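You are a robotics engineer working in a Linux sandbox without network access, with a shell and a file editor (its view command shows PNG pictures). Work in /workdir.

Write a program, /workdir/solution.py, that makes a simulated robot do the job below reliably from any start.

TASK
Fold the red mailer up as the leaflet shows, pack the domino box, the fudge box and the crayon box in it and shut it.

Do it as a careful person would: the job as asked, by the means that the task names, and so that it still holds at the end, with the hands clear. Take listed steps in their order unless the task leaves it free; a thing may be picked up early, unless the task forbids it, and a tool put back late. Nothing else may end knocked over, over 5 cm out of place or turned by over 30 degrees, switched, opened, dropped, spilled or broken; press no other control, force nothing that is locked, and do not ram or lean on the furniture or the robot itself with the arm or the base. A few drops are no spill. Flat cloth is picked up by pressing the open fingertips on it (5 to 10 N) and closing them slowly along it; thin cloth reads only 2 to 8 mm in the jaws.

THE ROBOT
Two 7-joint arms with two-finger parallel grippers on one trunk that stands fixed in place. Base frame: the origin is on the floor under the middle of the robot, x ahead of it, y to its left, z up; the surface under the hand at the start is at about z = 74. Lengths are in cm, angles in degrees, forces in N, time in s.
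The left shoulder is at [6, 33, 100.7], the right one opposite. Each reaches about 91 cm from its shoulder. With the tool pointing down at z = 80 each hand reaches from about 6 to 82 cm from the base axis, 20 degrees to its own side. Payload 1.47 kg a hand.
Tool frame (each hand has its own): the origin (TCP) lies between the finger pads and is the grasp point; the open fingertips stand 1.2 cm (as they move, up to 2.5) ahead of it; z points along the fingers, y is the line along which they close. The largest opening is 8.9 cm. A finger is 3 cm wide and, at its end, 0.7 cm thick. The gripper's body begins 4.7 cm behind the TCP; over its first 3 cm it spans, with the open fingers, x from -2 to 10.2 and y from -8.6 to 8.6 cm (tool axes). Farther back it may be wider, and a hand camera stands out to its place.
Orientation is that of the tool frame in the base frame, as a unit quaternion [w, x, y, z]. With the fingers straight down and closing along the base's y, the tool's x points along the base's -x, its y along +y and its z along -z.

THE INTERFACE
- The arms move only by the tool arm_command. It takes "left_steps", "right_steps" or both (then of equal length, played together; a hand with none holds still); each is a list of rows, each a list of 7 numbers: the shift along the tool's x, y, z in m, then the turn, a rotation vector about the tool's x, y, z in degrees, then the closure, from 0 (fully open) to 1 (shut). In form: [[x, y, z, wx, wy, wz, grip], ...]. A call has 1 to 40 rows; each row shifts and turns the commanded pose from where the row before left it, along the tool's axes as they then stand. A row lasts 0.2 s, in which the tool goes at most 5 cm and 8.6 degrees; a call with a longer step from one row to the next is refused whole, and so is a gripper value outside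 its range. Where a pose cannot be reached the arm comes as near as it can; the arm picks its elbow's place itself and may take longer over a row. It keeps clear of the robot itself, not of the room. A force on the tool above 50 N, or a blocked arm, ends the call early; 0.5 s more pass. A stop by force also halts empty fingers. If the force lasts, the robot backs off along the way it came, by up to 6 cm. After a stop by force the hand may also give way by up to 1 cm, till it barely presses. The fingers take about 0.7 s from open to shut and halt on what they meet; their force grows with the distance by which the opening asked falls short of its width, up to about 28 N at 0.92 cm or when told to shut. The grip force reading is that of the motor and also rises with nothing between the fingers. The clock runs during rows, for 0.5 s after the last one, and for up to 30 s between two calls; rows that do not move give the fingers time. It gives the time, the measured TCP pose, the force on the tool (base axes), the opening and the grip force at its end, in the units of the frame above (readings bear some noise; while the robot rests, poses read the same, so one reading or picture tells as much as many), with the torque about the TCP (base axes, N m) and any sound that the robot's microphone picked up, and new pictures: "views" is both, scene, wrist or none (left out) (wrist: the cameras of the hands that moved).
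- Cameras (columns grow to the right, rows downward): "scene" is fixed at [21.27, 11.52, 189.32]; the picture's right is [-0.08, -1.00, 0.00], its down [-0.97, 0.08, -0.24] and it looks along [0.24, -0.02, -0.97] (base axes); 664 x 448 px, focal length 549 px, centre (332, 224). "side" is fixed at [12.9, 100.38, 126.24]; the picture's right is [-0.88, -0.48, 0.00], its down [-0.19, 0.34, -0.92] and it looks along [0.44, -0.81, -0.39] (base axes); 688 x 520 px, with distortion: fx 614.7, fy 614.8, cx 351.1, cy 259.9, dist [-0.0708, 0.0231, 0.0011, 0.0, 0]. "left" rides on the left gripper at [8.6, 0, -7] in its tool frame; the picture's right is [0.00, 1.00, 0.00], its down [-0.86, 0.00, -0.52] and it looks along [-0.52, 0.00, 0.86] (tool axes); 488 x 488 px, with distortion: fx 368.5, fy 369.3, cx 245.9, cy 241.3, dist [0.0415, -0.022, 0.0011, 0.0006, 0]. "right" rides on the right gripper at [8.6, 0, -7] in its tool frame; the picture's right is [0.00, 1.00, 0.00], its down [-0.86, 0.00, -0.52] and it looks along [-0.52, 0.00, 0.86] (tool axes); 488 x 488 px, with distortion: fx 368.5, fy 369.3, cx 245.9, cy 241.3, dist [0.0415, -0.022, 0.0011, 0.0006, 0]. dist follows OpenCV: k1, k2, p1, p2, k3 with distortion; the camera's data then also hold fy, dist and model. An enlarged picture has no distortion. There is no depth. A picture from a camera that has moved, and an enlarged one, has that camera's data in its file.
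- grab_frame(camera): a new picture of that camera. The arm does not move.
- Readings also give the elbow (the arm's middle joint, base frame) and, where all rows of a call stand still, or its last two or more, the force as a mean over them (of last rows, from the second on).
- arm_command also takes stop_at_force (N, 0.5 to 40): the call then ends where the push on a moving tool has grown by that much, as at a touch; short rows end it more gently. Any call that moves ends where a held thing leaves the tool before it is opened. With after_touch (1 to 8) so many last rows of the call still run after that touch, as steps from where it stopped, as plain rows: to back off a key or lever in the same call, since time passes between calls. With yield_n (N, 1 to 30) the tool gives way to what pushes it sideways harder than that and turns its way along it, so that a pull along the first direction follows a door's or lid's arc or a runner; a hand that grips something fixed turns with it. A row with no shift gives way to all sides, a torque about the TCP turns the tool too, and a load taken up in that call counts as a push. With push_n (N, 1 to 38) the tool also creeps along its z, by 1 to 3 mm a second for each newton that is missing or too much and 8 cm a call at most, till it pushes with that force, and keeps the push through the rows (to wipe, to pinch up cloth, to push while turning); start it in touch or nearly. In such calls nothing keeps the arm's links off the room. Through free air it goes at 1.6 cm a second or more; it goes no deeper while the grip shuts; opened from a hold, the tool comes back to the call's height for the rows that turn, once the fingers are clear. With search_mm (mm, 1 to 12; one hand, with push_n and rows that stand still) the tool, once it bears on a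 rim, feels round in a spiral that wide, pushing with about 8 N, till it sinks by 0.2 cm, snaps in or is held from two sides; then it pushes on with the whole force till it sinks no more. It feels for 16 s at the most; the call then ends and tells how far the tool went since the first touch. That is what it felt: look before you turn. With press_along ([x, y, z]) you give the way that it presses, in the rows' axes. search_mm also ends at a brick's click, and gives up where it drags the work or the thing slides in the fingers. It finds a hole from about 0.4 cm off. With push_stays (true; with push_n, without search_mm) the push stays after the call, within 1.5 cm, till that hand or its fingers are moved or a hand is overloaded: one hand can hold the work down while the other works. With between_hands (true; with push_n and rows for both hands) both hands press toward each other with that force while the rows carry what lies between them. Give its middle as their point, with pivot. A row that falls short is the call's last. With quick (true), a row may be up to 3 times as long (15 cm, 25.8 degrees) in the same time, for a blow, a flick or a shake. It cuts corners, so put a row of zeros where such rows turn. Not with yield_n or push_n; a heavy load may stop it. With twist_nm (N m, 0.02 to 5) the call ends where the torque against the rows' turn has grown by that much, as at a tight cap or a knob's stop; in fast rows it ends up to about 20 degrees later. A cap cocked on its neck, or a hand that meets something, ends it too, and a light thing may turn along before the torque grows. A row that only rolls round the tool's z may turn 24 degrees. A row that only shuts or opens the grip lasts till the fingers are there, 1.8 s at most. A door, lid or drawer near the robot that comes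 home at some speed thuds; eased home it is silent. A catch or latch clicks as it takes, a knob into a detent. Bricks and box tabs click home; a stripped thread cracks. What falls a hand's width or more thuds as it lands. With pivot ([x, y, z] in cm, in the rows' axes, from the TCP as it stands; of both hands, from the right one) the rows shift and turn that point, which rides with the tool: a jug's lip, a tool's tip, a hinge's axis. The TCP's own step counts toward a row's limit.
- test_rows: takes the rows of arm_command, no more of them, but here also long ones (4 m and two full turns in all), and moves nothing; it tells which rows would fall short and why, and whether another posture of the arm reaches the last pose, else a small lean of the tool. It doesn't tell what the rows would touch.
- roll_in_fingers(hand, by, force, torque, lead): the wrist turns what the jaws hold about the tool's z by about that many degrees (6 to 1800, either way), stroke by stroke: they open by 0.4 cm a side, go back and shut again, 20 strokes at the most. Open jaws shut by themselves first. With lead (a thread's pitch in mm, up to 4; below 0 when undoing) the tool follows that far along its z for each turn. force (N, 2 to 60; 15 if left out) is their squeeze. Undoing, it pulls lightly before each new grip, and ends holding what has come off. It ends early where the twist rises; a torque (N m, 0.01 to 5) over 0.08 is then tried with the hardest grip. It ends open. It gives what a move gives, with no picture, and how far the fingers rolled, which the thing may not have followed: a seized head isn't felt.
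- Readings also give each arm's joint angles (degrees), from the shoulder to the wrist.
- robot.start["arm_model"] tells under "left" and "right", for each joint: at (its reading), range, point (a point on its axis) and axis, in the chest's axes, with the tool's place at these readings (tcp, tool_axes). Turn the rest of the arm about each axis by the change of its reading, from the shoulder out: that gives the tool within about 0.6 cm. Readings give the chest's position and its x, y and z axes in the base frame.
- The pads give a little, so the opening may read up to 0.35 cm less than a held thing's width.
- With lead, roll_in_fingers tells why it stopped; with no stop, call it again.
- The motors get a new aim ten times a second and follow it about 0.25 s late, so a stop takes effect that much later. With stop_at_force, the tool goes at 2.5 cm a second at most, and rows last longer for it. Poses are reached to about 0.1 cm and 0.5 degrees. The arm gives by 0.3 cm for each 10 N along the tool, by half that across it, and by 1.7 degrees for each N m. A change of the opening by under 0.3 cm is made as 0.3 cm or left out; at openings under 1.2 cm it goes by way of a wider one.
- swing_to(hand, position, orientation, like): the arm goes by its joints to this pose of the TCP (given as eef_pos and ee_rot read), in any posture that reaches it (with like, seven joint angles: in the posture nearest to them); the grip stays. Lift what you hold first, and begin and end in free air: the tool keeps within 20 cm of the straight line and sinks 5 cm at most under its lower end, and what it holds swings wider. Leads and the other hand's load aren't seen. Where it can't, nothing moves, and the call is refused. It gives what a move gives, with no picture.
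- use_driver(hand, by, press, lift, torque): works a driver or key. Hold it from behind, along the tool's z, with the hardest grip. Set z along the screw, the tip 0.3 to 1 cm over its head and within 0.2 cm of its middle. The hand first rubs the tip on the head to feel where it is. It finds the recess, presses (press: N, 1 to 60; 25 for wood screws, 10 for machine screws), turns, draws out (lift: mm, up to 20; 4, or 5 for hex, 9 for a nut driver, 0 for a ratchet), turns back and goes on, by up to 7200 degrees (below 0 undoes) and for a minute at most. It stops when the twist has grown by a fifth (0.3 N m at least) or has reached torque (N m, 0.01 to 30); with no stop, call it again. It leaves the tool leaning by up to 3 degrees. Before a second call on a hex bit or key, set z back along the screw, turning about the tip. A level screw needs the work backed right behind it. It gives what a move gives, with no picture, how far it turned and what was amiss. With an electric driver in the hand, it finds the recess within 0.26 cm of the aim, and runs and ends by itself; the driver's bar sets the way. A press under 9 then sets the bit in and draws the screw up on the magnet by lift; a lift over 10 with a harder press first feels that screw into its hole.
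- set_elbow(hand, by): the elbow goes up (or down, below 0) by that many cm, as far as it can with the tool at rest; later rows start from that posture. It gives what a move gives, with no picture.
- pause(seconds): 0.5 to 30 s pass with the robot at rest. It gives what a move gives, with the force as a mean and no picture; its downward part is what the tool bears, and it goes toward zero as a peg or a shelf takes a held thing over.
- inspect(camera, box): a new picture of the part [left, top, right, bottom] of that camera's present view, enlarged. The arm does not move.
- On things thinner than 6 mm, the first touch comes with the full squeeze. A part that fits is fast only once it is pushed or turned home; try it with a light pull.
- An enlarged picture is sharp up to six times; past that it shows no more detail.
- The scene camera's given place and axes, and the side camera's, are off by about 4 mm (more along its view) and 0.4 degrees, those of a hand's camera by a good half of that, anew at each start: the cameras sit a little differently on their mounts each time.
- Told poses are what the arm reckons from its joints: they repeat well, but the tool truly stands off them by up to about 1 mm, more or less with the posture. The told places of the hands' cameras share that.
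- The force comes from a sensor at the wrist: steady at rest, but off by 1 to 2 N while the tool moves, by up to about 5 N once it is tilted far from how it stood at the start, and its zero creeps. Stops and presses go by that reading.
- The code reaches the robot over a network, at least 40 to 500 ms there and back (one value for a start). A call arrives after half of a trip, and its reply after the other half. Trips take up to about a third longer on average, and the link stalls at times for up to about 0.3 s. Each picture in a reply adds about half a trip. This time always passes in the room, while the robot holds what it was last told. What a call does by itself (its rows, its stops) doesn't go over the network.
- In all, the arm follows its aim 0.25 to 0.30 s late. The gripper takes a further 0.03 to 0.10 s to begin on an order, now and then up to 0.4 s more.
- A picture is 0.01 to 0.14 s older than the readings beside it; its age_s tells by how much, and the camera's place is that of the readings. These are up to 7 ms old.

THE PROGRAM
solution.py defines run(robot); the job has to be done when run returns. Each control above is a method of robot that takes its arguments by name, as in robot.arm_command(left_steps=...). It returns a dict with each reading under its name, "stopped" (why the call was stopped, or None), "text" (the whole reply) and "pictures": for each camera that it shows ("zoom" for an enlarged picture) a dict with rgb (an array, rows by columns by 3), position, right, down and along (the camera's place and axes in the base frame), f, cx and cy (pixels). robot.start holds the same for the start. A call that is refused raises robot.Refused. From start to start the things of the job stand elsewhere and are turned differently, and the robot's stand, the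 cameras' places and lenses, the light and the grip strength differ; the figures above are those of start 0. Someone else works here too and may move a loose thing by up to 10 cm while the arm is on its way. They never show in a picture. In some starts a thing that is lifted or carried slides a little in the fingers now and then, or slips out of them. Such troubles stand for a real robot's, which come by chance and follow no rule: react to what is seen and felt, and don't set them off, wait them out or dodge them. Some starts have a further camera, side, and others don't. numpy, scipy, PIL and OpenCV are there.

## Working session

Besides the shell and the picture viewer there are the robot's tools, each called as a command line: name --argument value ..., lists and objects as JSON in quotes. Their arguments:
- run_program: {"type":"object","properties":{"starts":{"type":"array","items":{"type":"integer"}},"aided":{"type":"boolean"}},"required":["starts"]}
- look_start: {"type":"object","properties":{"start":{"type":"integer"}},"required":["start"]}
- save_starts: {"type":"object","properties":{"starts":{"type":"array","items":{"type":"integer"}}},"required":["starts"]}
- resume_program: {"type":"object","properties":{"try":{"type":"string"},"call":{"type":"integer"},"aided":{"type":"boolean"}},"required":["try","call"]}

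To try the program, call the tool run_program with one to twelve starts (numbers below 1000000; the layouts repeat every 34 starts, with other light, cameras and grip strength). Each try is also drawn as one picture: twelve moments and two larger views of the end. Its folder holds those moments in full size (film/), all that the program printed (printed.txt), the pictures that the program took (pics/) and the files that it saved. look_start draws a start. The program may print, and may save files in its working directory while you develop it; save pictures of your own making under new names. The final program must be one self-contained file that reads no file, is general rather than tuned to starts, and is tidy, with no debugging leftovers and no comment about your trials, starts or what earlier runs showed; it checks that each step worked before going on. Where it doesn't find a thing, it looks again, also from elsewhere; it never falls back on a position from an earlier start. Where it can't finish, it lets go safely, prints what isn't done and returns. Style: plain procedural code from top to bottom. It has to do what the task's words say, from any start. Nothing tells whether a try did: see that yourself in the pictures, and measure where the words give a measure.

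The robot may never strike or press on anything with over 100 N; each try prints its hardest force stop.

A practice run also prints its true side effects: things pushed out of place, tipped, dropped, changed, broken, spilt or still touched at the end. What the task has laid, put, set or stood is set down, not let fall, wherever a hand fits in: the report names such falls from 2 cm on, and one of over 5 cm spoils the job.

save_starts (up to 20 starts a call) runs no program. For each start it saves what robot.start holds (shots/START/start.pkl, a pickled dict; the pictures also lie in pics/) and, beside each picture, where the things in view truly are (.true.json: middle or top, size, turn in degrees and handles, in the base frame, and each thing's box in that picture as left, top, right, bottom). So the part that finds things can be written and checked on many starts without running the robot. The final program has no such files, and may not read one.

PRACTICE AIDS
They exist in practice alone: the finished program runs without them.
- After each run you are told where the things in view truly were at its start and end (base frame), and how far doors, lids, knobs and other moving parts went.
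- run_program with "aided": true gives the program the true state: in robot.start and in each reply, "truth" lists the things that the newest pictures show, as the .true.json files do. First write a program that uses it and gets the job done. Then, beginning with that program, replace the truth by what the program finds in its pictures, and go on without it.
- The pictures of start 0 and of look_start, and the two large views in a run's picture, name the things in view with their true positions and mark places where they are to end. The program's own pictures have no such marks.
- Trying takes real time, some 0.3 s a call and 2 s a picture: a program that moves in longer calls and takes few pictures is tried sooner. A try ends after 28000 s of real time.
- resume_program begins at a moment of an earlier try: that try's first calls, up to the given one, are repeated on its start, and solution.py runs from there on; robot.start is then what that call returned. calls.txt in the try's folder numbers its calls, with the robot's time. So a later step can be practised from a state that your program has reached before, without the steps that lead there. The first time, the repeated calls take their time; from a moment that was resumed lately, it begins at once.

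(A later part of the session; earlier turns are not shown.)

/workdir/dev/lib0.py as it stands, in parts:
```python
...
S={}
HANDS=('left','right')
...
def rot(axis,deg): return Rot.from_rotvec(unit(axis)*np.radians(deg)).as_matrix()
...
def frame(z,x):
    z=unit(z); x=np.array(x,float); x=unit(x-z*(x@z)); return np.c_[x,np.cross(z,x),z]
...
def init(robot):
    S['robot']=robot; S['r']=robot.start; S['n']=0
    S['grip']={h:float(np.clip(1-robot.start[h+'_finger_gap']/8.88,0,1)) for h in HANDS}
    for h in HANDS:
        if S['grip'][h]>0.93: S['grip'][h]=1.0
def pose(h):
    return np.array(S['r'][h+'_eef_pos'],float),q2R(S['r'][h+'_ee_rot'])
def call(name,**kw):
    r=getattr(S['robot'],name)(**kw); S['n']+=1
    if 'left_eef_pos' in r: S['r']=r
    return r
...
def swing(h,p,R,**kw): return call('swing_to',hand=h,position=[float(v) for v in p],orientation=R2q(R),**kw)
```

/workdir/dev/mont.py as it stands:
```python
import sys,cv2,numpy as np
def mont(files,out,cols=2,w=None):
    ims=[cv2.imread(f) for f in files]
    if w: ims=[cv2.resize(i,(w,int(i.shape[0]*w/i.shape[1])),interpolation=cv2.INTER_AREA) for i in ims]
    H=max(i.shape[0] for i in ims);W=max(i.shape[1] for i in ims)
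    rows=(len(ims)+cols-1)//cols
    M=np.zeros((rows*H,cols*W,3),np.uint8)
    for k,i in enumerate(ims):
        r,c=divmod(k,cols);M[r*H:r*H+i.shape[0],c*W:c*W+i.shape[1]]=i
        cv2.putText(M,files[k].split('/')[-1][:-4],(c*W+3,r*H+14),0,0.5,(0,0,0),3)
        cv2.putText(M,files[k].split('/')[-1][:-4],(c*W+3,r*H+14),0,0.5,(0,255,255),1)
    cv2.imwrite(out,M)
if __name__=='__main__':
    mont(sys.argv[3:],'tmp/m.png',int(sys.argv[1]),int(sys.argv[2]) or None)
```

```bash
cd /workdir; ls runs/004_start30/pics | grep png | tr '\n' ' '; cat > dev/rect.py <<'E'
import cv2,json,numpy as np
def rect(png,c,yaw,x0,x1,y0,y1,s,z=74.2):
    im=cv2.imread(png);cam=json.load(open(png[:-3]+'json'))
    X,Y=np.meshgrid(np.arange(x0,x1,1/s),np.arange(y1,y0,-1/s))
    a=np.radians(yaw)
    P=np.stack([c[0]+X*np.cos(a)-Y*np.sin(a),c[1]+X*np.sin(a)+Y*np.cos(a),X*0+z],-1)-cam['position']
    w=P@cam['along'];u=cam['cx']+cam['f']*(P@cam['right'])/w;v=cam['cy']+cam['f']*(P@cam['down'])/w
    return cv2.remap(im,u.astype('f4')-.5,v.astype('f4')-.5,cv2.INTER_CUBIC)
E
P=runs/004_start30/pics; python3 dev/mont.py 3 0 $P/014_left.png $P/015_left.png $P/016_left.png $P/017_zoom.png $P/019_left.png $P/016_right.png; cp tmp/m.png tmp/m1.png;  python3 dev/mont.py 2 0 $P/008_zoom.png $P/009_zoom.png $P/010_zoom.png $P/011_zoom.png
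```

```text
000_left.png 000_right.png 000_scene.png 000_side.png 003_zoom.png 004_zoom.png 005_zoom.png 006_zoom.png 007_zoom.png 008_zoom.png 009_zoom.png 010_zoom.png 011_zoom.png 015_left.png 015_right.png 016_left.png 016_right.png 017_left.png 017_right.png 019_zoom.png 022_left.png [ WARN:0@0.014] global loadsave.cpp:275 findDecoder imread_('runs/004_start30/pics/014_left.png'): can't open/read file: check file path/integrity
[ WARN:0@0.038] global loadsave.cpp:275 findDecoder imread_('runs/004_start30/pics/017_zoom.png'): can't open/read file: check file path/integrity
[ WARN:0@0.038] global loadsave.cpp:275 findDecoder imread_('runs/004_start30/pics/019_left.png'): can't open/read file: check file path/integrity
Traceback (most recent call last):
  File "/workdir/dev/mont.py", line 14, in <module>
    mont(sys.argv[3:],'tmp/m.png',int(sys.argv[1]),int(sys.argv[2]) or None)
    ~~~~^^^^^^^^^^^^^^^^^^^^^^^^^^^^^^^^^^^^^^^^^^^^^^^^^^^^^^^^^^^^^^^^^^^^
  File "/workdir/dev/mont.py", line 5, in mont
    H=max(i.shape[0] for i in ims);W=max(i.shape[1] for i in ims)
  File "/workdir/dev/mont.py", line 5, in <genexpr>
    H=max(i.shape[0] for i in ims);W=max(i.shape[1] for i in ims)
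          ^^^^^^^
AttributeError: 'NoneType' object has no attribute 'shape'
```

View /workdir/tmp/m1.png

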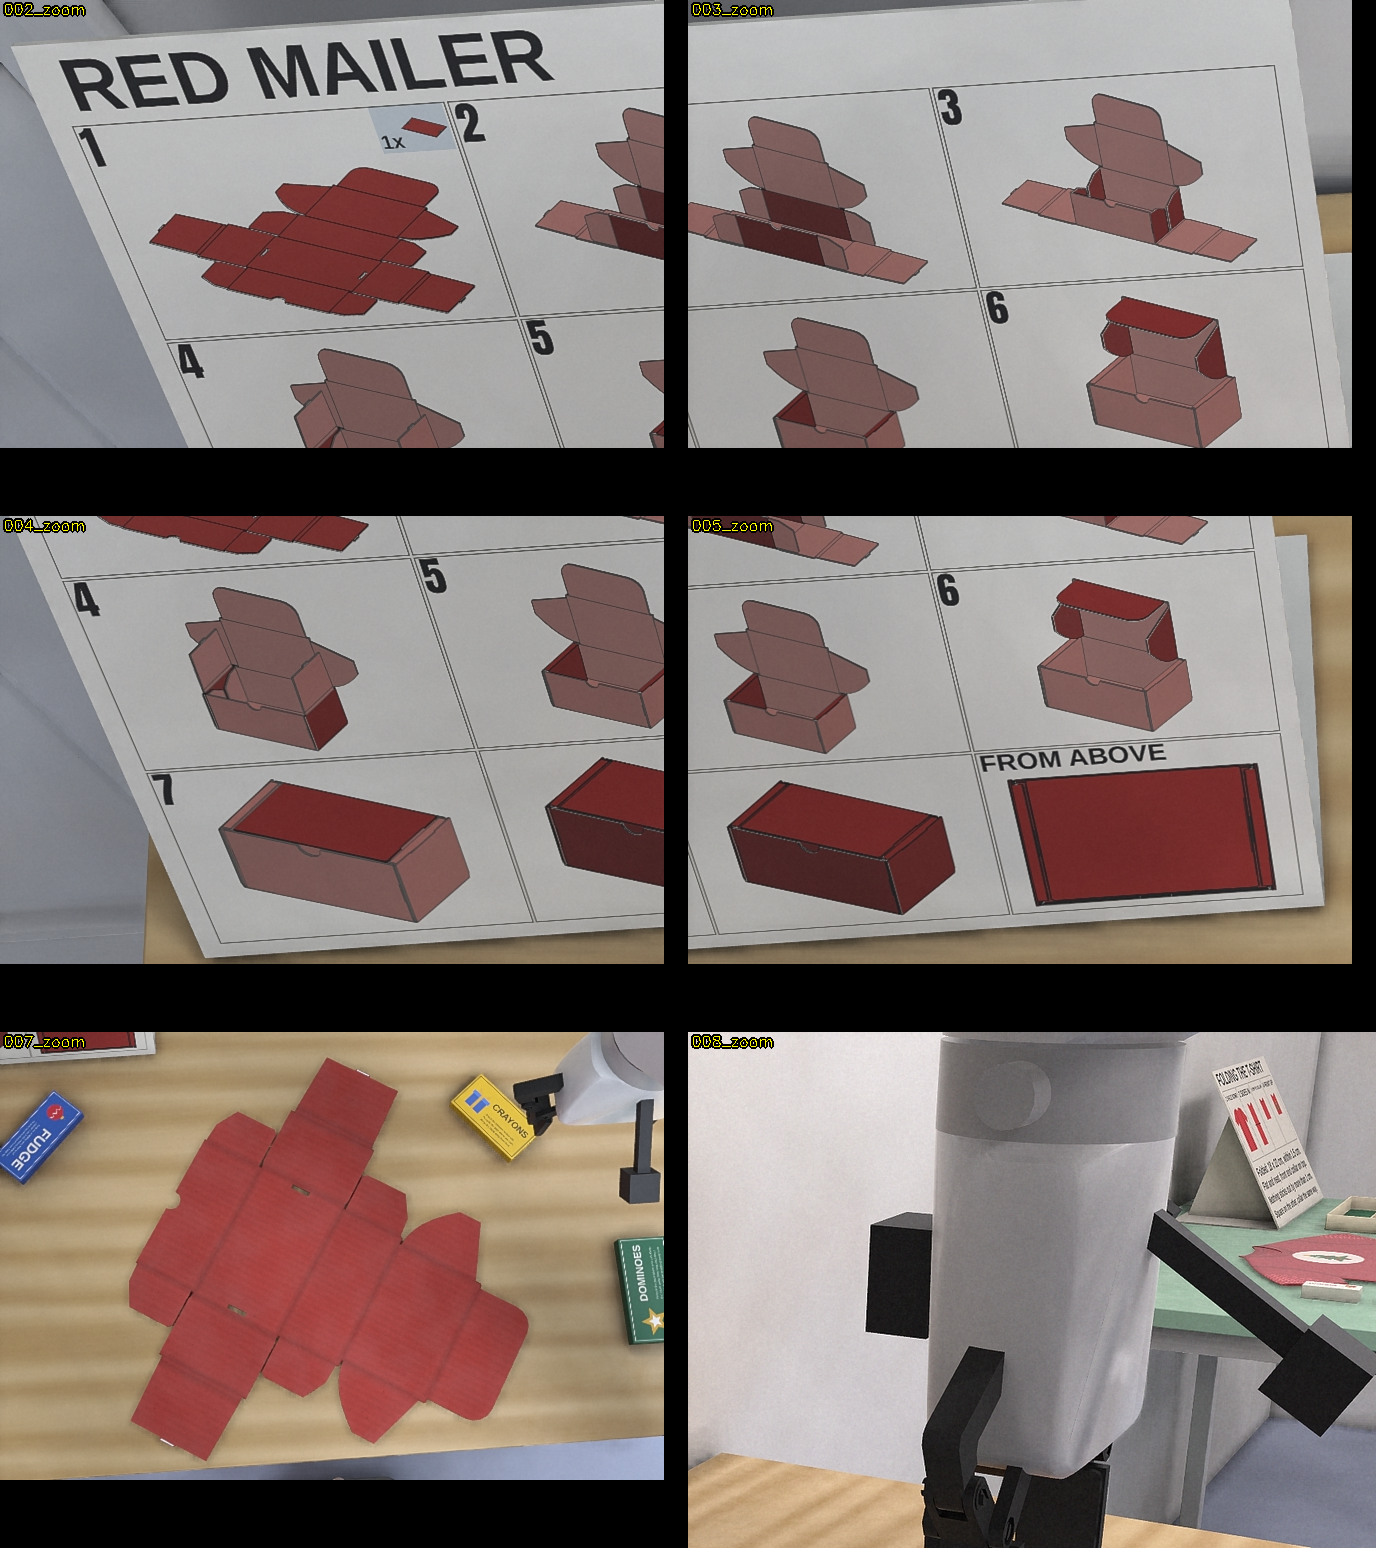

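View /workdir/tmp/m.png

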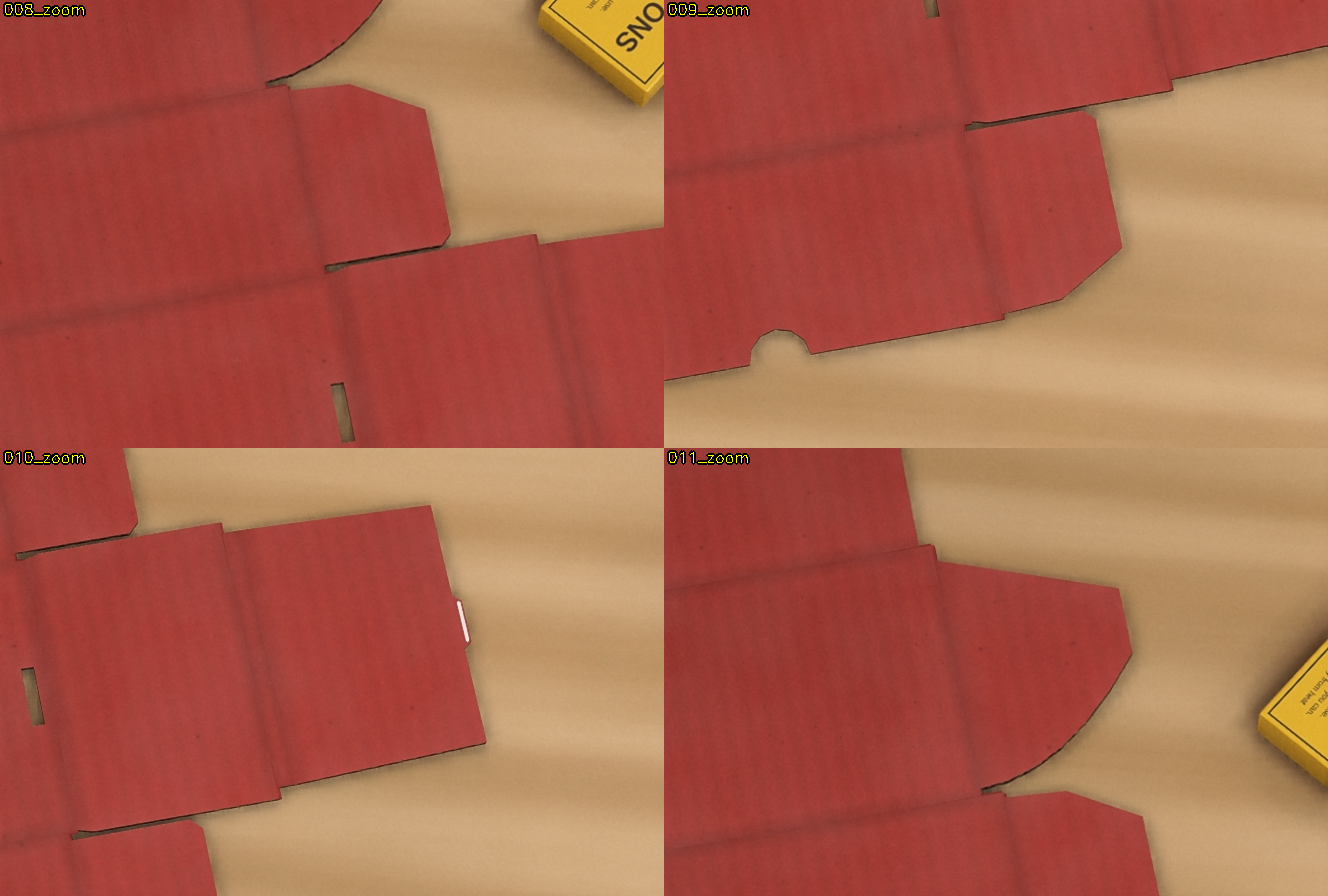

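```bash
cd /workdir; P=runs/004_start30/pics; python3 dev/mont.py 3 0 $P/015_left.png $P/016_left.png $P/017_left.png $P/019_zoom.png $P/022_left.png $P/017_right.png
cat > dev/outl.py <<'E'
import sys;sys.path.insert(0,'dev')
from rect import *
np.set_printoptions(precision=2,suppress=True,linewidth=200)
P='runs/004_start30/pics/'
s=40
acc=None
for k in (3,4,5,6,7,8,9,10,11):
    im=rect(P+'%03d_zoom.png'%k,[50,9.2],-76,-26,26,-15,31,s)
    ok=cv2.erode((im.sum(2)>0).astype('u1'),np.ones((15,15)))>0
    if acc is None: acc=im
    acc[ok]=im[ok]
f=acc.astype(float)+1
m=((f[...,1]/f[...,2])<0.55).astype('u1')
cs,h=cv2.findContours(m,cv2.RETR_LIST,cv2.CHAIN_APPROX_NONE)
cs=sorted(cs,key=cv2.contourArea,reverse=True)
tr=lambda c:np.c_[c[:,0,0]/s-26,31-c[:,0,1]/s]
sl=[tr(c) for c in cs if 900<cv2.contourArea(c)<2500]
sl=sorted([q for q in sl if abs(q[:,1].mean())<2],key=lambda q:q[:,0].mean())
c0=(sl[0].mean(0)+sl[1].mean(0))/2;d=sl[1].mean(0)-sl[0].mean(0)
O=tr(cv2.approxPolyDP(cs[0],2.5,True))
a=np.arctan2(d[1],d[0]);print(c0,d,np.degrees(a))
R=np.array([[np.cos(a),-np.sin(a)],[np.sin(a),np.cos(a)]])
print(np.round((O-c0)@R,2).tolist())
for q in sl: print(((q-c0)@R).min(0),((q-c0)@R).max(0))
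E
python3 dev/outl.py
```

```text
[0.44 0.95] [15.29  0.12] 0.45578200133281627
[[5.42, 28.91], [4.42, 29.1], [-4.41, 29.09], [-5.33, 28.92], [-6.11, 28.38], [-6.52, 27.76], [-6.7, 26.96], [-6.71, 22.51], [-7.26, 22.31], [-7.29, 21.74], [-13.51, 19.44], [-13.54, 19.21], [-13.53, 16.89], [-12.54, 15.63], [-11.27, 14.39], [-10.21, 13.61], [-9.24, 13.1], [-8.21, 12.77], [-7.39, 12.69], [-7.31, 12.56], [-7.89, 12.49], [-8.12, 12.19], [-10.22, 12.04], [-12.65, 10.63], [-12.67, 5.86], [-12.25, 5.3], [-15.65, 5.23], [-15.65, 4.93], [-15.85, 4.81], [-19.15, 4.73], [-23.3, 4.49], [-23.28, 1.04], [-23.46, 0.87], [-23.38, 0.72], [-23.37, -0.66], [-23.4, -0.78], [-23.55, -0.86], [-23.3, -1.24], [-23.28, -4.59], [-15.8, -4.89], [-15.68, -4.97], [-15.66, -5.27], [-15.56, -5.32], [-11.96, -5.35], [-11.91, -5.43], [-12.33, -5.5], [-12.66, -5.87], [-12.67, -10.52], [-12.52, -10.75], [-10.14, -12.09], [-8.19, -12.21], [-7.99, -12.43], [-2.66, -12.45], [-1.94, -12.38], [-1.16, -12.44], [-0.91, -11.81], [-0.53, -11.44], [-0.03, -11.32], [0.57, -11.5], [0.97, -11.9], [1.09, -12.38], [1.24, -12.43], [8.04, -12.41], [8.16, -12.19], [10.19, -12.08], [12.65, -10.65], [12.67, -5.82], [12.27, -5.44], [8.09, -5.46], [8.07, -5.28], [8.37, -5.16], [8.99, -5.32], [15.62, -5.29], [15.72, -4.87], [23.33, -4.53], [23.35, -1.01], [23.66, -0.66], [23.53, -0.78], [23.43, -0.48], [23.44, 0.77], [23.54, 0.87], [23.64, 0.82], [23.35, 1.09], [23.35, 4.59], [15.73, 4.88], [15.63, 5.31], [10.4, 5.35], [9.18, 5.28], [9.15, 5.36], [8.43, 5.16], [8.05, 5.29], [8.08, 5.47], [12.23, 5.46], [12.68, 5.88], [12.7, 10.65], [10.23, 12.1], [8.23, 12.21], [7.94, 12.52], [7.34, 12.52], [7.29, 12.67], [7.56, 12.82], [7.59, 12.74], [8.04, 12.87], [8.26, 12.81], [8.77, 13.09], [8.94, 13.03], [9.52, 13.28], [9.54, 13.38], [9.67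, 13.35], [10.15, 13.7], [10.3, 13.7], [11.48, 14.61], [12.54, 15.66], [13.57, 16.97], [13.57, 19.52], [7.31, 21.77], [7.29, 22.37], [7.17, 22.47], [6.79, 22.48], [6.72, 22.6], [6.75, 26.3], [6.58, 27.68], [6.14, 28.38]]
[-7.91 -1.11] [-7.38  1.04]
[ 7.39 -1.11] [7.92 1.09]
```

View /workdir/tmp/m.png

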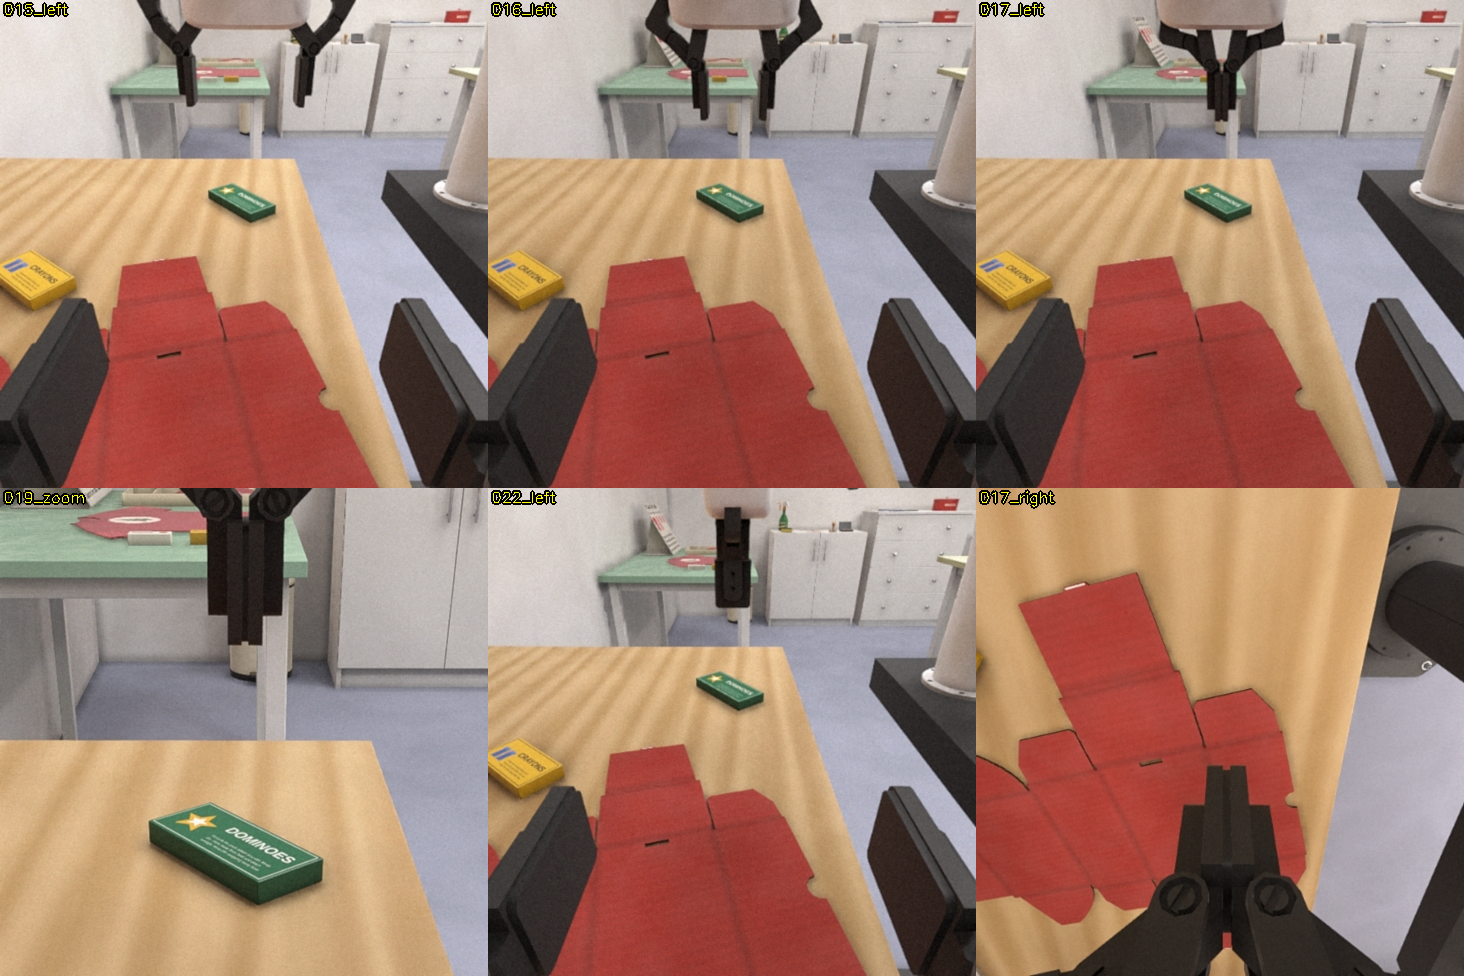

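```bash
cd /workdir; cat >> dev/lib0.py <<'E'
def tip_len(g):
    a=np.radians(49.85+48.7*g)
    return 5.91+5.5*np.sin(a)+6.1-15.0
def sync(h=None):
    for k in ([h] if h else HANDS): S.setdefault('cmd',{})[k]=pose(k)
def W(p): return S['o']+S['M']@np.array(p,float)
def L(p): return (np.array(p,float)-S['o'])@S['M']
def tip(h):
    p,R=pose(h); return L(p+R[:,2]*tip_len(1-S['r'][h+'_finger_gap']/8.88))
def cur(h):
    p,R=S['cmd'][h]; g=S['grip'][h]
    return L(p+R[:,2]*tip_len(g)),S['M'].T@R,g
def tcp(w):
    p,R,g=w; R=S['M']@R
    return W(p)-R[:,2]*tip_len(g),R
def go(left=None,right=None,v=3.0,w=8.0,**kw):
    paths={h:(p if isinstance(p,list) else [p]) for h,p in (('left',left),('right',right)) if p is not None}
    N=max(len(p) for p in paths.values())
    pts={h:[] for h in paths}; last={h:cur(h) for h in paths}
    for i in range(N):
        tgt={h:p[min(i,len(p)-1)] for h,p in paths.items()}
        n=1;rv={}
        for h in paths:
            rv[h]=Rot.from_matrix(last[h][1].T@tgt[h][1]).as_rotvec()
            n=max(n,int(np.ceil(np.linalg.norm(np.array(tgt[h][0])-last[h][0])/v-1e-6)),int(np.ceil(np.degrees(np.linalg.norm(rv[h]))/w-1e-6)))
        for h in paths:
            a=last[h];b=tgt[h]
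            for k in range(1,n+1):
                s=k/n
                pts[h].append((a[0]+(np.array(b[0])-a[0])*s,a[1]@Rot.from_rotvec(rv[h]*s).as_matrix(),a[2]+(b[2]-a[2])*s))
            last[h]=pts[h][-1]
    n=len(next(iter(pts.values())))
    for i0 in range(0,n,40):
        args={}
        for h in paths:
            rows=[]
            for q in pts[h][i0:i0+40]:
                p0,R0=S['cmd'][h];p,R=tcp(q)
                rows.append([float(x) for x in np.r_[(p-p0)@R0/100,np.degrees(Rot.from_matrix(R0.T@R).as_rotvec()),np.clip(q[2],0,1)]])
                S['cmd'][h]=(p,R);S['grip'][h]=q[2]
            args[h+'_steps']=rows
        k2=dict(kw)
        if i0+40<n: k2.pop('views',None)
        r=call('arm_command',**args,**k2)
        extra=[l for l in r['text'].split('\n') if not l.startswith(('left','right','t:','chest'))]
        if extra: print('   >>',S['n'],extra)
        if r['stopped']:
            for h in paths: sync(h)
            break
    return r
def sw(h,w,**kw):
    r=swing(h,*tcp((w[0],w[1],S['grip'][h])),**kw); sync(h); return r
def ori(tilt,az,camaz):
    """body leans by tilt toward azimuth az; camera toward azimuth camaz (mailer frame)"""
    c=np.radians(camaz);a=np.radians(az)
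    return rot([-np.sin(a),np.cos(a),0],tilt)@frame([0,0,-1],[np.cos(c),np.sin(c),0])
AB={'front wall':'F','back wall':'B','lid':'L','tuck flap':'T','right front ear':'rfe','left front ear':'lfe','right back ear':'rbe','left back ear':'lbe','right outer wall':'rO','right wall top':'rT','right inner wall':'rI','left outer wall':'lO','left wall top':'lT','left inner wall':'lI','right lid wing':'rW','left lid wing':'lW'}
def angles():
    T={t['name']:t for t in S['r'].get('truth') or []}
    return {a:T['red mailer '+n]['now'] for n,a in AB.items() if 'red mailer '+n in T}
def st(tag='',hands=HANDS):
    r=S['r'];T={t['name']:t for t in r.get('truth') or []};m=T.get('red mailer')
    ms=''
    if m:
        d=L(m['centre'])-[0,0,.1];y=(m['yaw']-S['yaw']+180)%360-180
        if np.abs(d).max()>0.11 or abs(y)>0.7 or m['tilt']: ms='M%s %.0f t%s'%(np.round(d,1),y,m['tilt'])
    print(S['n'],tag,(r['stopped'] or '')[:30],*['| %s %s F%s g%.2f'%(h[0],tip(h),np.round(np.array(r[h+'_wrist_force'])@S['M'],1),r[h+'_finger_gap']) for h in hands],ms,' '.join('%s%.0f'%kv for kv in angles().items() if abs(kv[1])>0.5))
def true_frame():
    T={t['name']:t for t in S['r']['truth']};m=T['red mailer']
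    S['o']=np.r_[m['centre'][:2],74.0];S['yaw']=m['yaw'];S['M']=rot([0,0,1],m['yaw'])
def snap(cam='side',at=(0,0,4),rad=18):
    c=S['robot'].start['pictures'].get(cam) or S.get(cam)
    if c is None: c=S[cam]=call('grab_frame',camera=cam)['pictures'][cam]
    d=W(at)-c['position'];z=d@c['along']
    u=c['cx']+c['f']*(d@c['right'])/z;v=c['cy']+c['f']*(d@c['down'])/z;w=c['f']/z*rad
    H,Wd=c['rgb'].shape[:2]
    r=call('inspect',camera=cam,box=[int(max(0,u-w)),int(max(0,v-w*.7)),int(min(Wd,u+w)),int(min(H,v+w*.7))])
    cv2.imwrite('s%03d_%s.png'%(S['n'],cam),r['pictures']['zoom']['rgb'][:,:,::-1])
E
cat > dev/e2.py <<'E'
def run(robot):
    init(robot); true_frame(); sync()
    RL=ori(25,150,210); RR=ori(25,-60,0)
    RR=ori(25,-90,0)
    go(left=([-5,0,10],RL,1),right=([8,-17,10],RR,1)); st()
    print(S['r']['left_joint angles'],S['r']['right_joint angles'])
    go(left=([-3,0,1.5],RL,1),right=([4,-14,1.5],RR,1)); st()
    for z in (1.0,0.8,0.6,0.4):
        go(left=([-3,0,z],RL,1),right=([4,-14,z-.3],RR,1)); st(z)
    go(left=cur('left'),right=cur('right')); st('same')
    go(right=([4,-14,.3],RR,1)); st('r only')
    snap('scene',(0,5,0),40)
    for y in (-13.2,-13.0,-12.9,-12.8,-12.7):
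        go(right=([4,y,.3],RR,1),v=0.5); st(y)
    snap('side',(0,-8,3),10)
E
cat dev/lib0.py dev/e2.py > solution.py
```

```text
(no output)
```

run_program --starts '[30]' --aided true

```text
start 30: the program ran to its end; ended at 14 s after 15 calls; force stops 0; side effects: mailer is still touched; picture: runs/005_start30/film.png
truly, at the start (base frame, cm): red mailer middle [50.0, 9.2, 74.1], turned -76.0 degrees; domino box middle [45.7, -30.0, 74.8], turned 128.0 degrees; red mailer inside top [50.4, 9.3, 74.3], turned -76.0 degrees; fudge box middle [57.9, 43.7, 74.8], turned -127.0 degrees; crayon box middle [69.4, -9.2, 74.8], turned 143.0 degrees; red mailer left wall top middle [46.1, 24.7, 74.1], turned to 0.0 degrees (shut 90.0, open 0.0); red mailer left inner wall middle [45.2, 28.5, 74.1], turned to 0.0 degrees (shut 90.0, open 0.0); red mailer left outer wall middle [47.1, 20.9, 74.1], turned to -0.0 degrees (shut 90.0, open 0.0); red mailer left back ear middle [55.9, 21.3, 74.1], turned to 0.0 degrees (shut 90.0, open 0.0); red mailer left front ear middle [39.1, 17.1, 74.1], turned to -0.0 degrees (shut 90.0, open 0.0); red mailer right inner wall middle [54.9, -10.0, 74.1], turned to 0.0 degrees (shut 90.0, open 0.0); red mailer right wall top middle [53.9, -6.3, 74.1], turned to 0.0 degrees (shut 90.0, open 0.0); red mailer right front ear middle [44.2, -2.8, 74.1], turned to -0.0 degrees (shut 90.0, open 0.0); red mailer right outer wall middle [53.0, -2.4, 74.1], turned to -0.0 degrees (shut 90.0, open 0.0); red mailer left lid wing middle [64.4, 23.1, 74.1], turned to 0.0 degrees (shut 90.0, open 0.0); red mailer back wall middle [58.6, 11.4, 74.1], turned to -0.0 degrees (shut 90.0, open 0.0)
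truly, at the end (base frame, cm): red mailer middle [50.0, 9.2, 74.1], turned -76.0 degrees; domino box middle [45.7, -30.0, 74.8], turned 128.0 degrees; red mailer inside top [50.4, 9.3, 74.3], turned -76.0 degrees; fudge box middle [57.9, 43.7, 74.8], turned -127.0 degrees; crayon box middle [69.4, -9.2, 74.8], turned 143.0 degrees; red mailer front wall middle [41.5, 7.1, 74.1], turned to 0.0 degrees (shut 90.0, open 0.0); red mailer right front ear middle [44.2, -2.8, 74.2], turned to 0.0 degrees (shut 90.0, open 0.0); red mailer left outer wall middle [47.1, 20.9, 74.1], turned to 0.0 degrees (shut 90.0, open 0.0); red mailer back wall middle [58.6, 11.4, 74.1], turned to 0.0 degrees (shut 90.0, open 0.0); red mailer left back ear middle [55.9, 21.3, 74.1], turned to 0.0 degrees (shut 90.0, open 0.0); red mailer left front ear middle [39.1, 17.1, 74.1], turned to 0.0 degrees (shut 90.0, open 0.0); red mailer left wall top middle [46.1, 24.7, 74.1], turned to -0.0 degrees (shut 90.0, open 0.0); red mailer right outer wall middle [53.0, -2.4, 74.1], turned to 0.0 degrees (shut 90.0, open 0.0); red mailer left inner wall middle [45.2, 28.5, 74.2], turned to -0.0 degrees (shut 90.0, open 0.0); red mailer right back ear middle [60.9, 1.4, 74.2], turned to 0.0 degrees (shut 90.0, open 0.0); red mailer lid middle [67.0, 13.5, 74.2], turned to -0.0 degrees (shut 90.0, open 0.0)
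truly, parts that move: red mailer left wall top turns from 90 (shut) to 0 (open) degrees: 0 at the start, 0 to 0 on the way, -0 at the end; red mailer left inner wall turns from 90 (shut) to 0 (open) degrees: 0 at the start, 0 to 0 on the way, -0 at the end; red mailer left outer wall turns from 90 (shut) to 0 (open) degrees: -0 at the start, -0 to -0 on the way, 0 at the end; red mailer left back ear turns from 90 (shut) to 0 (open) degrees: 0 at the start, 0 to 0 on the way, 0 at the end; red mailer left front ear turns from 90 (shut) to 0 (open) degrees: -0 at the start, -0 to -0 on the way, 0 at the end; red mailer right inner wall turns from 90 (shut) to 0 (open) degrees: 0 at the start, 0 to 0 on the way, 0 at the end; red mailer right wall top turns from 90 (shut) to 0 (open) degrees: 0 at the start, 0 to 0 on the way, 0 at the end; red mailer right front ear turns from 90 (shut) to 0 (open) degrees: -0 at the start, -0 to -0 on the way, 0 at the end
1   | l [-4.96  0.   10.03] F[-0.4 -0.3  0. ] g0.00 | r [  8.04 -17.02   9.96] F[ 0.7 -0.1  0.6] g0.00  
[115.8, -68.8, -89.9, 123.6, -51.2, 63.0, -175.1] [129.1, -41.8, -75.5, 148.4, -80.8, 55.3, -175.2]
2   | l [-2.95 -0.07  1.49] F[-0.3 -0.4 -0.2] g0.00 | r [  4.05 -14.     1.51] F[ 0.9 -0.   0.9] g0.00  
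3 1.0  | l [-3.04 -0.04  1.02] F[-0.1 -0.2 -0.1] g0.00 | r [  4.   -14.01   0.67] F[ 0.6 -0.8  0.7] g0.00  
4 0.8  | l [-3.02 -0.04  0.82] F[-0.3 -0.1 -0.2] g0.00 | r [  4.   -14.01   0.52] F[ 0.6 -0.6  0.6] g0.00  
5 0.6  | l [-3.07 -0.01  0.72] F[-0.8 -0.1  2.1] g0.00 | r [  3.98 -14.01   0.32] F[ 0.6 -0.6  0.5] g0.00  
6 0.4  | l [-3.04 -0.03  0.63] F[-1.4 -0.8  5.4] g0.00 | r [  3.98 -14.06   0.17] F[ 0.7 -0.9  2. ] g0.00  
7 same  | l [-3.02 -0.02  0.63] F[-1.4 -0.8  5.5] g0.00 | r [  3.98 -14.06   0.17] F[ 0.4 -1.   2. ] g0.00  
8 r only  | l [-3.02 -0.02  0.63] F[-1.5 -0.9  5.5] g0.00 | r [  4.02 -14.04   0.3 ] F[ 0.6 -0.5  0.6] g0.00  
10 -13.2  | l [-3.02 -0.02  0.63] F[-1.4 -0.8  5.2] g0.00 | r [  4.01 -13.26   0.32] F[ 0.7 -0.4  0.4] g0.00  
11 -13.0  | l [-3.02 -0.02  0.63] F[-1.6 -0.8  5.5] g0.00 | r [  4.02 -13.04   0.32] F[ 0.8 -0.2  0.6] g0.00  
12 -12.9  | l [-3.02 -0.02  0.63] F[-1.5 -0.9  5.5] g0.00 | r [  4.06 -12.91   0.36] F[ 0.9 -0.6  1. ] g0.00  
13 -12.8  | l [-3.02 -0.02  0.63] F[-1.5 -0.9  5.4] g0.00 | r [  3.96 -12.8    0.36] F[ 0.8 -0.2  0.7] g0.00  
14 -12.7  | l [-3.02 -0.02  0.63] F[-1.4 -0.8  5.5] g0.00 | r [  3.96 -12.69   0.34] F[ 0.6 -0.5  0.7] g0.00
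```

```bash
cd /workdir; cat >> dev/lib0.py <<'E'
def ck(name):
    d={k:v for k,v in S.items() if k not in('robot','r')}
    for c in ('scene','side'):
        if c in S['robot'].start['pictures']: d[c]=S['robot'].start['pictures'][c]
        if c in d: d[c]=dict(d[c],rgb=np.zeros(d[c]['rgb'].shape[:2]+(0,)))
    pickle.dump(d,open('ck_%s.pkl'%name,'wb')); print('CK',name,S['n'])
def restore(robot):
    import base64
    init(robot); S.update(pickle.loads(base64.b64decode(CK)))
E
cat > dev/b.sh <<'E'
#!/bin/bash
# b.sh exp.py [run ckname]
cd /workdir
cat dev/lib0.py dev/$1 > solution.py
if [ -n "$2" ]; then echo "CK='$(base64 -w0 runs/$2*/ck_$3.pkl)'" >> solution.py; fi
python3 -m py_compile solution.py
E
chmod +x dev/b.sh
cat > dev/e2.py <<'E'
def run(robot):
    init(robot); true_frame(); sync()
    RL=ori(30,150,90); RR=ori(25,-90,0)
    go(left=(cur('left')[0],cur('left')[1],1),right=(cur('right')[0],cur('right')[1],1))
    sw('left',([-5,0,10],RL));sw('right',([8,-17,10],RR))
    print(S['r']['left_joint angles'],S['r']['right_joint angles'])
    go(left=([-5,2,1.5],RL,1),right=([4,-14,1.5],RR,1))
    go(left=([-5,2,0],RL,1),stop_at_force=3,v=0.2);st()
    p=cur('left')[0]
    go(left=(p-[0,0,.4],RL,1),right=([4,-13.5,.25],RR,1));st()
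    for y in (-12.8,-12.7,-12.6,-12.5):
        go(right=([4,y,.25],RR,1),v=0.5); st(y,['right'])
    ck('a')
    snap('side',(2,-10,3),8)
    def arc(a,r): return [4,-5.15-r*np.cos(np.radians(a)),.25+r*np.sin(np.radians(a))]
    for a in (5,10,20,30):
        go(right=(arc(a,7.35),RR,1),v=0.4); st(a,['right'])
    snap('side',(2,-10,3),8)
    ck('b')
E
dev/b.sh e2.py
```

```text
(no output)
```

run_program --starts '[30]' --aided true

```text
start 30: the program ran to its end; ended at 22 s after 16 calls; force stops 0; side effects: mailer is still touched; picture: runs/006_start30/film.png
truly, at the start (base frame, cm): red mailer middle [50.0, 9.2, 74.1], turned -76.0 degrees; domino box middle [45.7, -30.0, 74.8], turned 128.0 degrees; red mailer inside top [50.4, 9.3, 74.3], turned -76.0 degrees; fudge box middle [57.9, 43.7, 74.8], turned -127.0 degrees; crayon box middle [69.4, -9.2, 74.8], turned 143.0 degrees; red mailer left wall top middle [46.1, 24.7, 74.1], turned to 0.0 degrees (shut 90.0, open 0.0); red mailer left inner wall middle [45.2, 28.5, 74.1], turned to 0.0 degrees (shut 90.0, open 0.0); red mailer left outer wall middle [47.1, 20.9, 74.1], turned to -0.0 degrees (shut 90.0, open 0.0); red mailer left back ear middle [55.9, 21.3, 74.1], turned to 0.0 degrees (shut 90.0, open 0.0); red mailer left front ear middle [39.1, 17.1, 74.1], turned to -0.0 degrees (shut 90.0, open 0.0); red mailer right inner wall middle [54.9, -10.0, 74.1], turned to 0.0 degrees (shut 90.0, open 0.0); red mailer right wall top middle [53.9, -6.3, 74.1], turned to 0.0 degrees (shut 90.0, open 0.0); red mailer right front ear middle [44.2, -2.8, 74.1], turned to -0.0 degrees (shut 90.0, open 0.0); red mailer right outer wall middle [53.0, -2.4, 74.1], turned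 to -0.0 degrees (shut 90.0, open 0.0); red mailer left lid wing middle [64.4, 23.1, 74.1], turned to 0.0 degrees (shut 90.0, open 0.0); red mailer back wall middle [58.6, 11.4, 74.1], turned to -0.0 degrees (shut 90.0, open 0.0)
truly, at the end (base frame, cm): red mailer middle [50.1, 9.2, 74.1], turned -76.0 degrees; domino box middle [45.7, -30.0, 74.8], turned 128.0 degrees; red mailer inside top [50.5, 9.3, 74.3], turned -76.0 degrees; fudge box middle [57.9, 43.7, 74.8], turned -127.0 degrees; crayon box middle [69.4, -9.2, 74.8], turned 143.0 degrees; red mailer left outer wall middle [47.2, 20.9, 74.1], turned to 0.0 degrees (shut 90.0, open 0.0); red mailer left back ear middle [56.0, 21.3, 74.1], turned to 0.0 degrees (shut 90.0, open 0.0); red mailer front wall middle [41.6, 7.1, 74.2], turned to 0.0 degrees (shut 90.0, open 0.0); red mailer back wall middle [58.6, 11.4, 74.1], turned to 0.0 degrees (shut 90.0, open 0.0); red mailer right front ear middle [44.2, -2.9, 74.2], turned to -0.0 degrees (shut 90.0, open 0.0); red mailer left wall top middle [46.2, 24.7, 74.2], turned to -0.0 degrees (shut 90.0, open 0.0); red mailer left front ear middle [39.2, 17.1, 74.2], turned to 0.0 degrees (shut 90.0, open 0.0); red mailer left inner wall middle [45.2, 28.5, 74.2], turned to -0.0 degrees (shut 90.0, open 0.0); red mailer left lid wing middle [64.5, 23.0, 74.1], turned to 0.0 degrees (shut 90.0, open 0.0); red mailer right outer wall middle [53.0, -2.4, 74.2], turned to -0.0 degrees (shut 90.0, open 0.0); red mailer lid middle [67.0, 13.5, 74.2], turned to -0.0 degrees (shut 90.0, open 0.0)
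truly, parts that move: red mailer left wall top turns from 90 (shut) to 0 (open) degrees: 0 at the start, 0 to 0 on the way, -0 at the end; red mailer left inner wall turns from 90 (shut) to 0 (open) degrees: 0 at the start, 0 to 0 on the way, -0 at the end; red mailer left outer wall turns from 90 (shut) to 0 (open) degrees: -0 at the start, -0 to -0 on the way, 0 at the end; red mailer left back ear turns from 90 (shut) to 0 (open) degrees: 0 at the start, 0 to 0 on the way, 0 at the end; red mailer left front ear turns from 90 (shut) to 0 (open) degrees: -0 at the start, -0 to -0 on the way, 0 at the end; red mailer right inner wall turns from 90 (shut) to 0 (open) degrees: 0 at the start, 0 to 0 on the way, 0 at the end; red mailer right wall top turns from 90 (shut) to 0 (open) degrees: 0 at the start, 0 to 0 on the way, 0 at the end; red mailer right front ear turns from 90 (shut) to 0 (open) degrees: -0 at the start, -0 to -0 on the way, -0 at the end
[22.7, 11.0, -12.6, 124.8, 40.3, 55.5, -2.5] [-25.6, -55.0, 83.9, 149.4, 69.1, 38.4, 82.8]
   >> 5 ["stopped in row 6 (left hand): the force on the tool changed by as much as was asked; the commanded pose now lies on the row's line, as far along as the tool got"]
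5  stopped in row 6 (left hand):  | l [-5.1   2.1   0.82] F[-0.1 -0.4  1.2] g0.00 | r [  4.05 -14.03   1.45] F[ 0.6 -0.4  0.9] g0.00  
6   | l [-5.08  2.11  0.69] F[-1.5 -2.7  7. ] g0.00 | r [  4.04 -13.58   0.23] F[ 0.8 -0.4  0.7] g0.00  
7 -12.8  | r [  4.08 -12.86   0.18] F[ 0.3 -0.5  1. ] g0.00  
8 -12.7  | r [  4.1  -12.8    0.18] F[ 0.3 -0.7  0.7] g0.00  
9 -12.6  | r [  4.11 -12.7    0.17] F[ 0.3 -0.5  0.6] g0.00  
10 -12.5  | r [  4.02 -12.58   0.21] F[ 0.6 -0.5  0.6] g0.00  
CK a 10
12 5  | r [  4.03 -12.51   0.81] F[ 0.5 -0.3  0.5] g0.00  
13 10  | r [  4.08 -12.42   1.46] F[ 0.5 -0.5  0.8] g0.00  
14 20  | r [  4.09 -12.13   2.75] F[ 0.3 -0.3  0.5] g0.00  
15 30  | r [  4.   -11.54   3.95] F[ 0.5 -0.2  0.4] g0.00  
CK b 16
```

```bash
cd /workdir; cat > dev/e3.py <<'E'
def run(robot):
    restore(robot)
    RR=ori(3,-90,0)
    go(right=([4,-14.2,.6],RR,1),v=0.5)
    go(right=([4,-13.5,.15],RR,1),v=0.5);st('',['right'])
    go(right=([4,-13.5,.05],RR,1),v=0.5);st('',['right'])
    for y in (-13.0,-12.9,-12.8,-12.7,-12.6):
        go(right=([4,y,.08],RR,1),v=0.5); st(y,['right'])
    snap('side',(2,-10,3),8)
    def arc(a,r): return [4,-5.75-r*np.cos(np.radians(a)),.08+r*np.sin(np.radians(a))]
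    for a in (5,10,20,30):
        go(right=(arc(a,6.85),RR,1),v=0.4); st(a,['right'])
    snap('side',(2,-10,3),8)
    ck('b')
E
dev/b.sh e3.py 006 a
```

```text
(no output)
```

resume_program --try "006_start30" --call 10 --aided true

```text
start 30: the program ran to its end; ended at 29 s after 14 calls; force stops 0; side effects: mailer is still touched; picture: runs/007_start30/film.png
truly, at the start (base frame, cm): red mailer middle [50.0, 9.2, 74.1], turned -76.0 degrees; domino box middle [45.7, -30.0, 74.8], turned 128.0 degrees; red mailer inside top [50.4, 9.3, 74.3], turned -76.0 degrees; fudge box middle [57.9, 43.7, 74.8], turned -127.0 degrees; crayon box middle [69.4, -9.2, 74.8], turned 143.0 degrees; red mailer left wall top middle [46.1, 24.7, 74.1], turned to 0.0 degrees (shut 90.0, open 0.0); red mailer left inner wall middle [45.2, 28.5, 74.1], turned to 0.0 degrees (shut 90.0, open 0.0); red mailer left outer wall middle [47.1, 20.9, 74.1], turned to -0.0 degrees (shut 90.0, open 0.0); red mailer left back ear middle [55.9, 21.3, 74.1], turned to 0.0 degrees (shut 90.0, open 0.0); red mailer left front ear middle [39.1, 17.1, 74.1], turned to -0.0 degrees (shut 90.0, open 0.0); red mailer right inner wall middle [54.9, -10.0, 74.1], turned to 0.0 degrees (shut 90.0, open 0.0); red mailer right wall top middle [53.9, -6.3, 74.1], turned to 0.0 degrees (shut 90.0, open 0.0); red mailer right front ear middle [44.2, -2.8, 74.1], turned to -0.0 degrees (shut 90.0, open 0.0); red mailer right outer wall middle [53.0, -2.4, 74.1], turned to -0.0 degrees (shut 90.0, open 0.0); red mailer left lid wing middle [64.4, 23.1, 74.1], turned to 0.0 degrees (shut 90.0, open 0.0); red mailer back wall middle [58.6, 11.4, 74.1], turned to -0.0 degrees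 (shut 90.0, open 0.0)
truly, at the end (base frame, cm): red mailer middle [50.1, 9.2, 74.1], turned -76.0 degrees; domino box middle [45.7, -30.0, 74.8], turned 128.0 degrees; red mailer inside top [50.5, 9.3, 74.3], turned -76.0 degrees; fudge box middle [57.9, 43.7, 74.8], turned -127.0 degrees; crayon box middle [69.4, -9.2, 74.8], turned 143.0 degrees; red mailer left outer wall middle [47.2, 20.9, 74.1], turned to 0.0 degrees (shut 90.0, open 0.0); red mailer front wall middle [41.6, 7.1, 74.2], turned to -0.0 degrees (shut 90.0, open 0.0); red mailer left back ear middle [56.0, 21.3, 74.1], turned to 0.0 degrees (shut 90.0, open 0.0); red mailer back wall middle [58.6, 11.4, 74.1], turned to 0.0 degrees (shut 90.0, open 0.0); red mailer right front ear middle [44.2, -2.9, 74.2], turned to -0.0 degrees (shut 90.0, open 0.0); red mailer left wall top middle [46.2, 24.7, 74.2], turned to -0.0 degrees (shut 90.0, open 0.0); red mailer left front ear middle [39.2, 17.1, 74.2], turned to 0.0 degrees (shut 90.0, open 0.0); red mailer left inner wall middle [45.2, 28.5, 74.2], turned to -0.0 degrees (shut 90.0, open 0.0); red mailer left lid wing middle [64.5, 23.0, 74.1], turned to 0.0 degrees (shut 90.0, open 0.0); red mailer right outer wall middle [53.0, -2.4, 74.2], turned to 0.0 degrees (shut 90.0, open 0.0); red mailer lid middle [67.0, 13.5, 74.2], turned to -0.0 degrees (shut 90.0, open 0.0)
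truly, parts that move: red mailer left wall top turns from 90 (shut) to 0 (open) degrees: 0 at the start, 0 to 0 on the way, -0 at the end; red mailer left inner wall turns from 90 (shut) to 0 (open) degrees: 0 at the start, 0 to 0 on the way, -0 at the end; red mailer left outer wall turns from 90 (shut) to 0 (open) degrees: -0 at the start, -0 to -0 on the way, 0 at the end; red mailer left back ear turns from 90 (shut) to 0 (open) degrees: 0 at the start, 0 to 0 on the way, 0 at the end; red mailer left front ear turns from 90 (shut) to 0 (open) degrees: -0 at the start, -0 to -0 on the way, 0 at the end; red mailer right inner wall turns from 90 (shut) to 0 (open) degrees: 0 at the start, 0 to 0 on the way, 0 at the end; red mailer right wall top turns from 90 (shut) to 0 (open) degrees: 0 at the start, 0 to 0 on the way, 0 at the end; red mailer right front ear turns from 90 (shut) to 0 (open) degrees: -0 at the start, -0 to -0 on the way, -0 at the end
12   | r [  4.02 -13.55   0.08] F[-0.2 -0.3  0.2] g0.00  
13   | r [  4.04 -13.56   0.02] F[ 0.1 -0.7  0.8] g0.00  
14 -13.0  | r [  4.03 -13.06   0.05] F[ 0.2 -0.1  0.7] g0.00  
15 -12.9  | r [  4.03 -12.98   0.05] F[-0.1 -0.2  0.4] g0.00  
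16 -12.8  | r [  4.05 -12.9    0.1 ] F[-0.3 -0.8  0.9] g0.00  
17 -12.7  | r [  4.06 -12.83   0.14] F[-0.3 -3.   4.6] g0.00  
18 -12.6  | r [  4.05 -12.7    0.2 ] F[ 0.4 -2.5  5.2] g0.00  
20 5  | r [  4.08 -12.67   0.62] F[ 0.1 -0.4  0. ] g0.00  
21 10  | r [  4.03 -12.51   1.23] F[-0.  -0.6  0.2] g0.00  
22 20  | r [  4.06 -12.31   2.33] F[-0.1 -0.5 -0.1] g0.00  
23 30  | r [  4.05 -11.74   3.46] F[-0.1 -0.3  0.1] g0.00  
CK b 24
```

```bash
cd /workdir; cat > dev/e3.py <<'E'
def run(robot):
    restore(robot)
    RR=ori(4,-90,0)
    ey=RR[:,1]*np.sign(RR[1,1])
    P=lambda p:(np.array(p)+ey*4.44,RR,0)
    go(right=([4,-13,2],RR,1),v=0.5)
    go(right=P([5,-13,2]),v=0.5)
    for z in (.2,.1,0):
        go(right=P([5,-13,z]),v=0.5);st(z,['right'])
    for y in (-12.5,-12.4,-12.3,-12.2,-12.1):
        go(right=P([5,y,.03]),v=0.5); st(y,['right'])
    call('inspect',camera='right',box=[0,240,120,360])
    call('inspect',camera='right',box=[368,240,488,360])
    def arc(a,r): return [5,-5.05-r*np.cos(np.radians(a)),.03+r*np.sin(np.radians(a))]
    for a in (2,5,10,20,30):
        go(right=P(arc(a,7.05)),v=0.4); st(a,['right'])
    snap('side',(2,-10,3),8)
    ck('b')
E
dev/b.sh e3.py 006 a
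```

```text
(no output)
```

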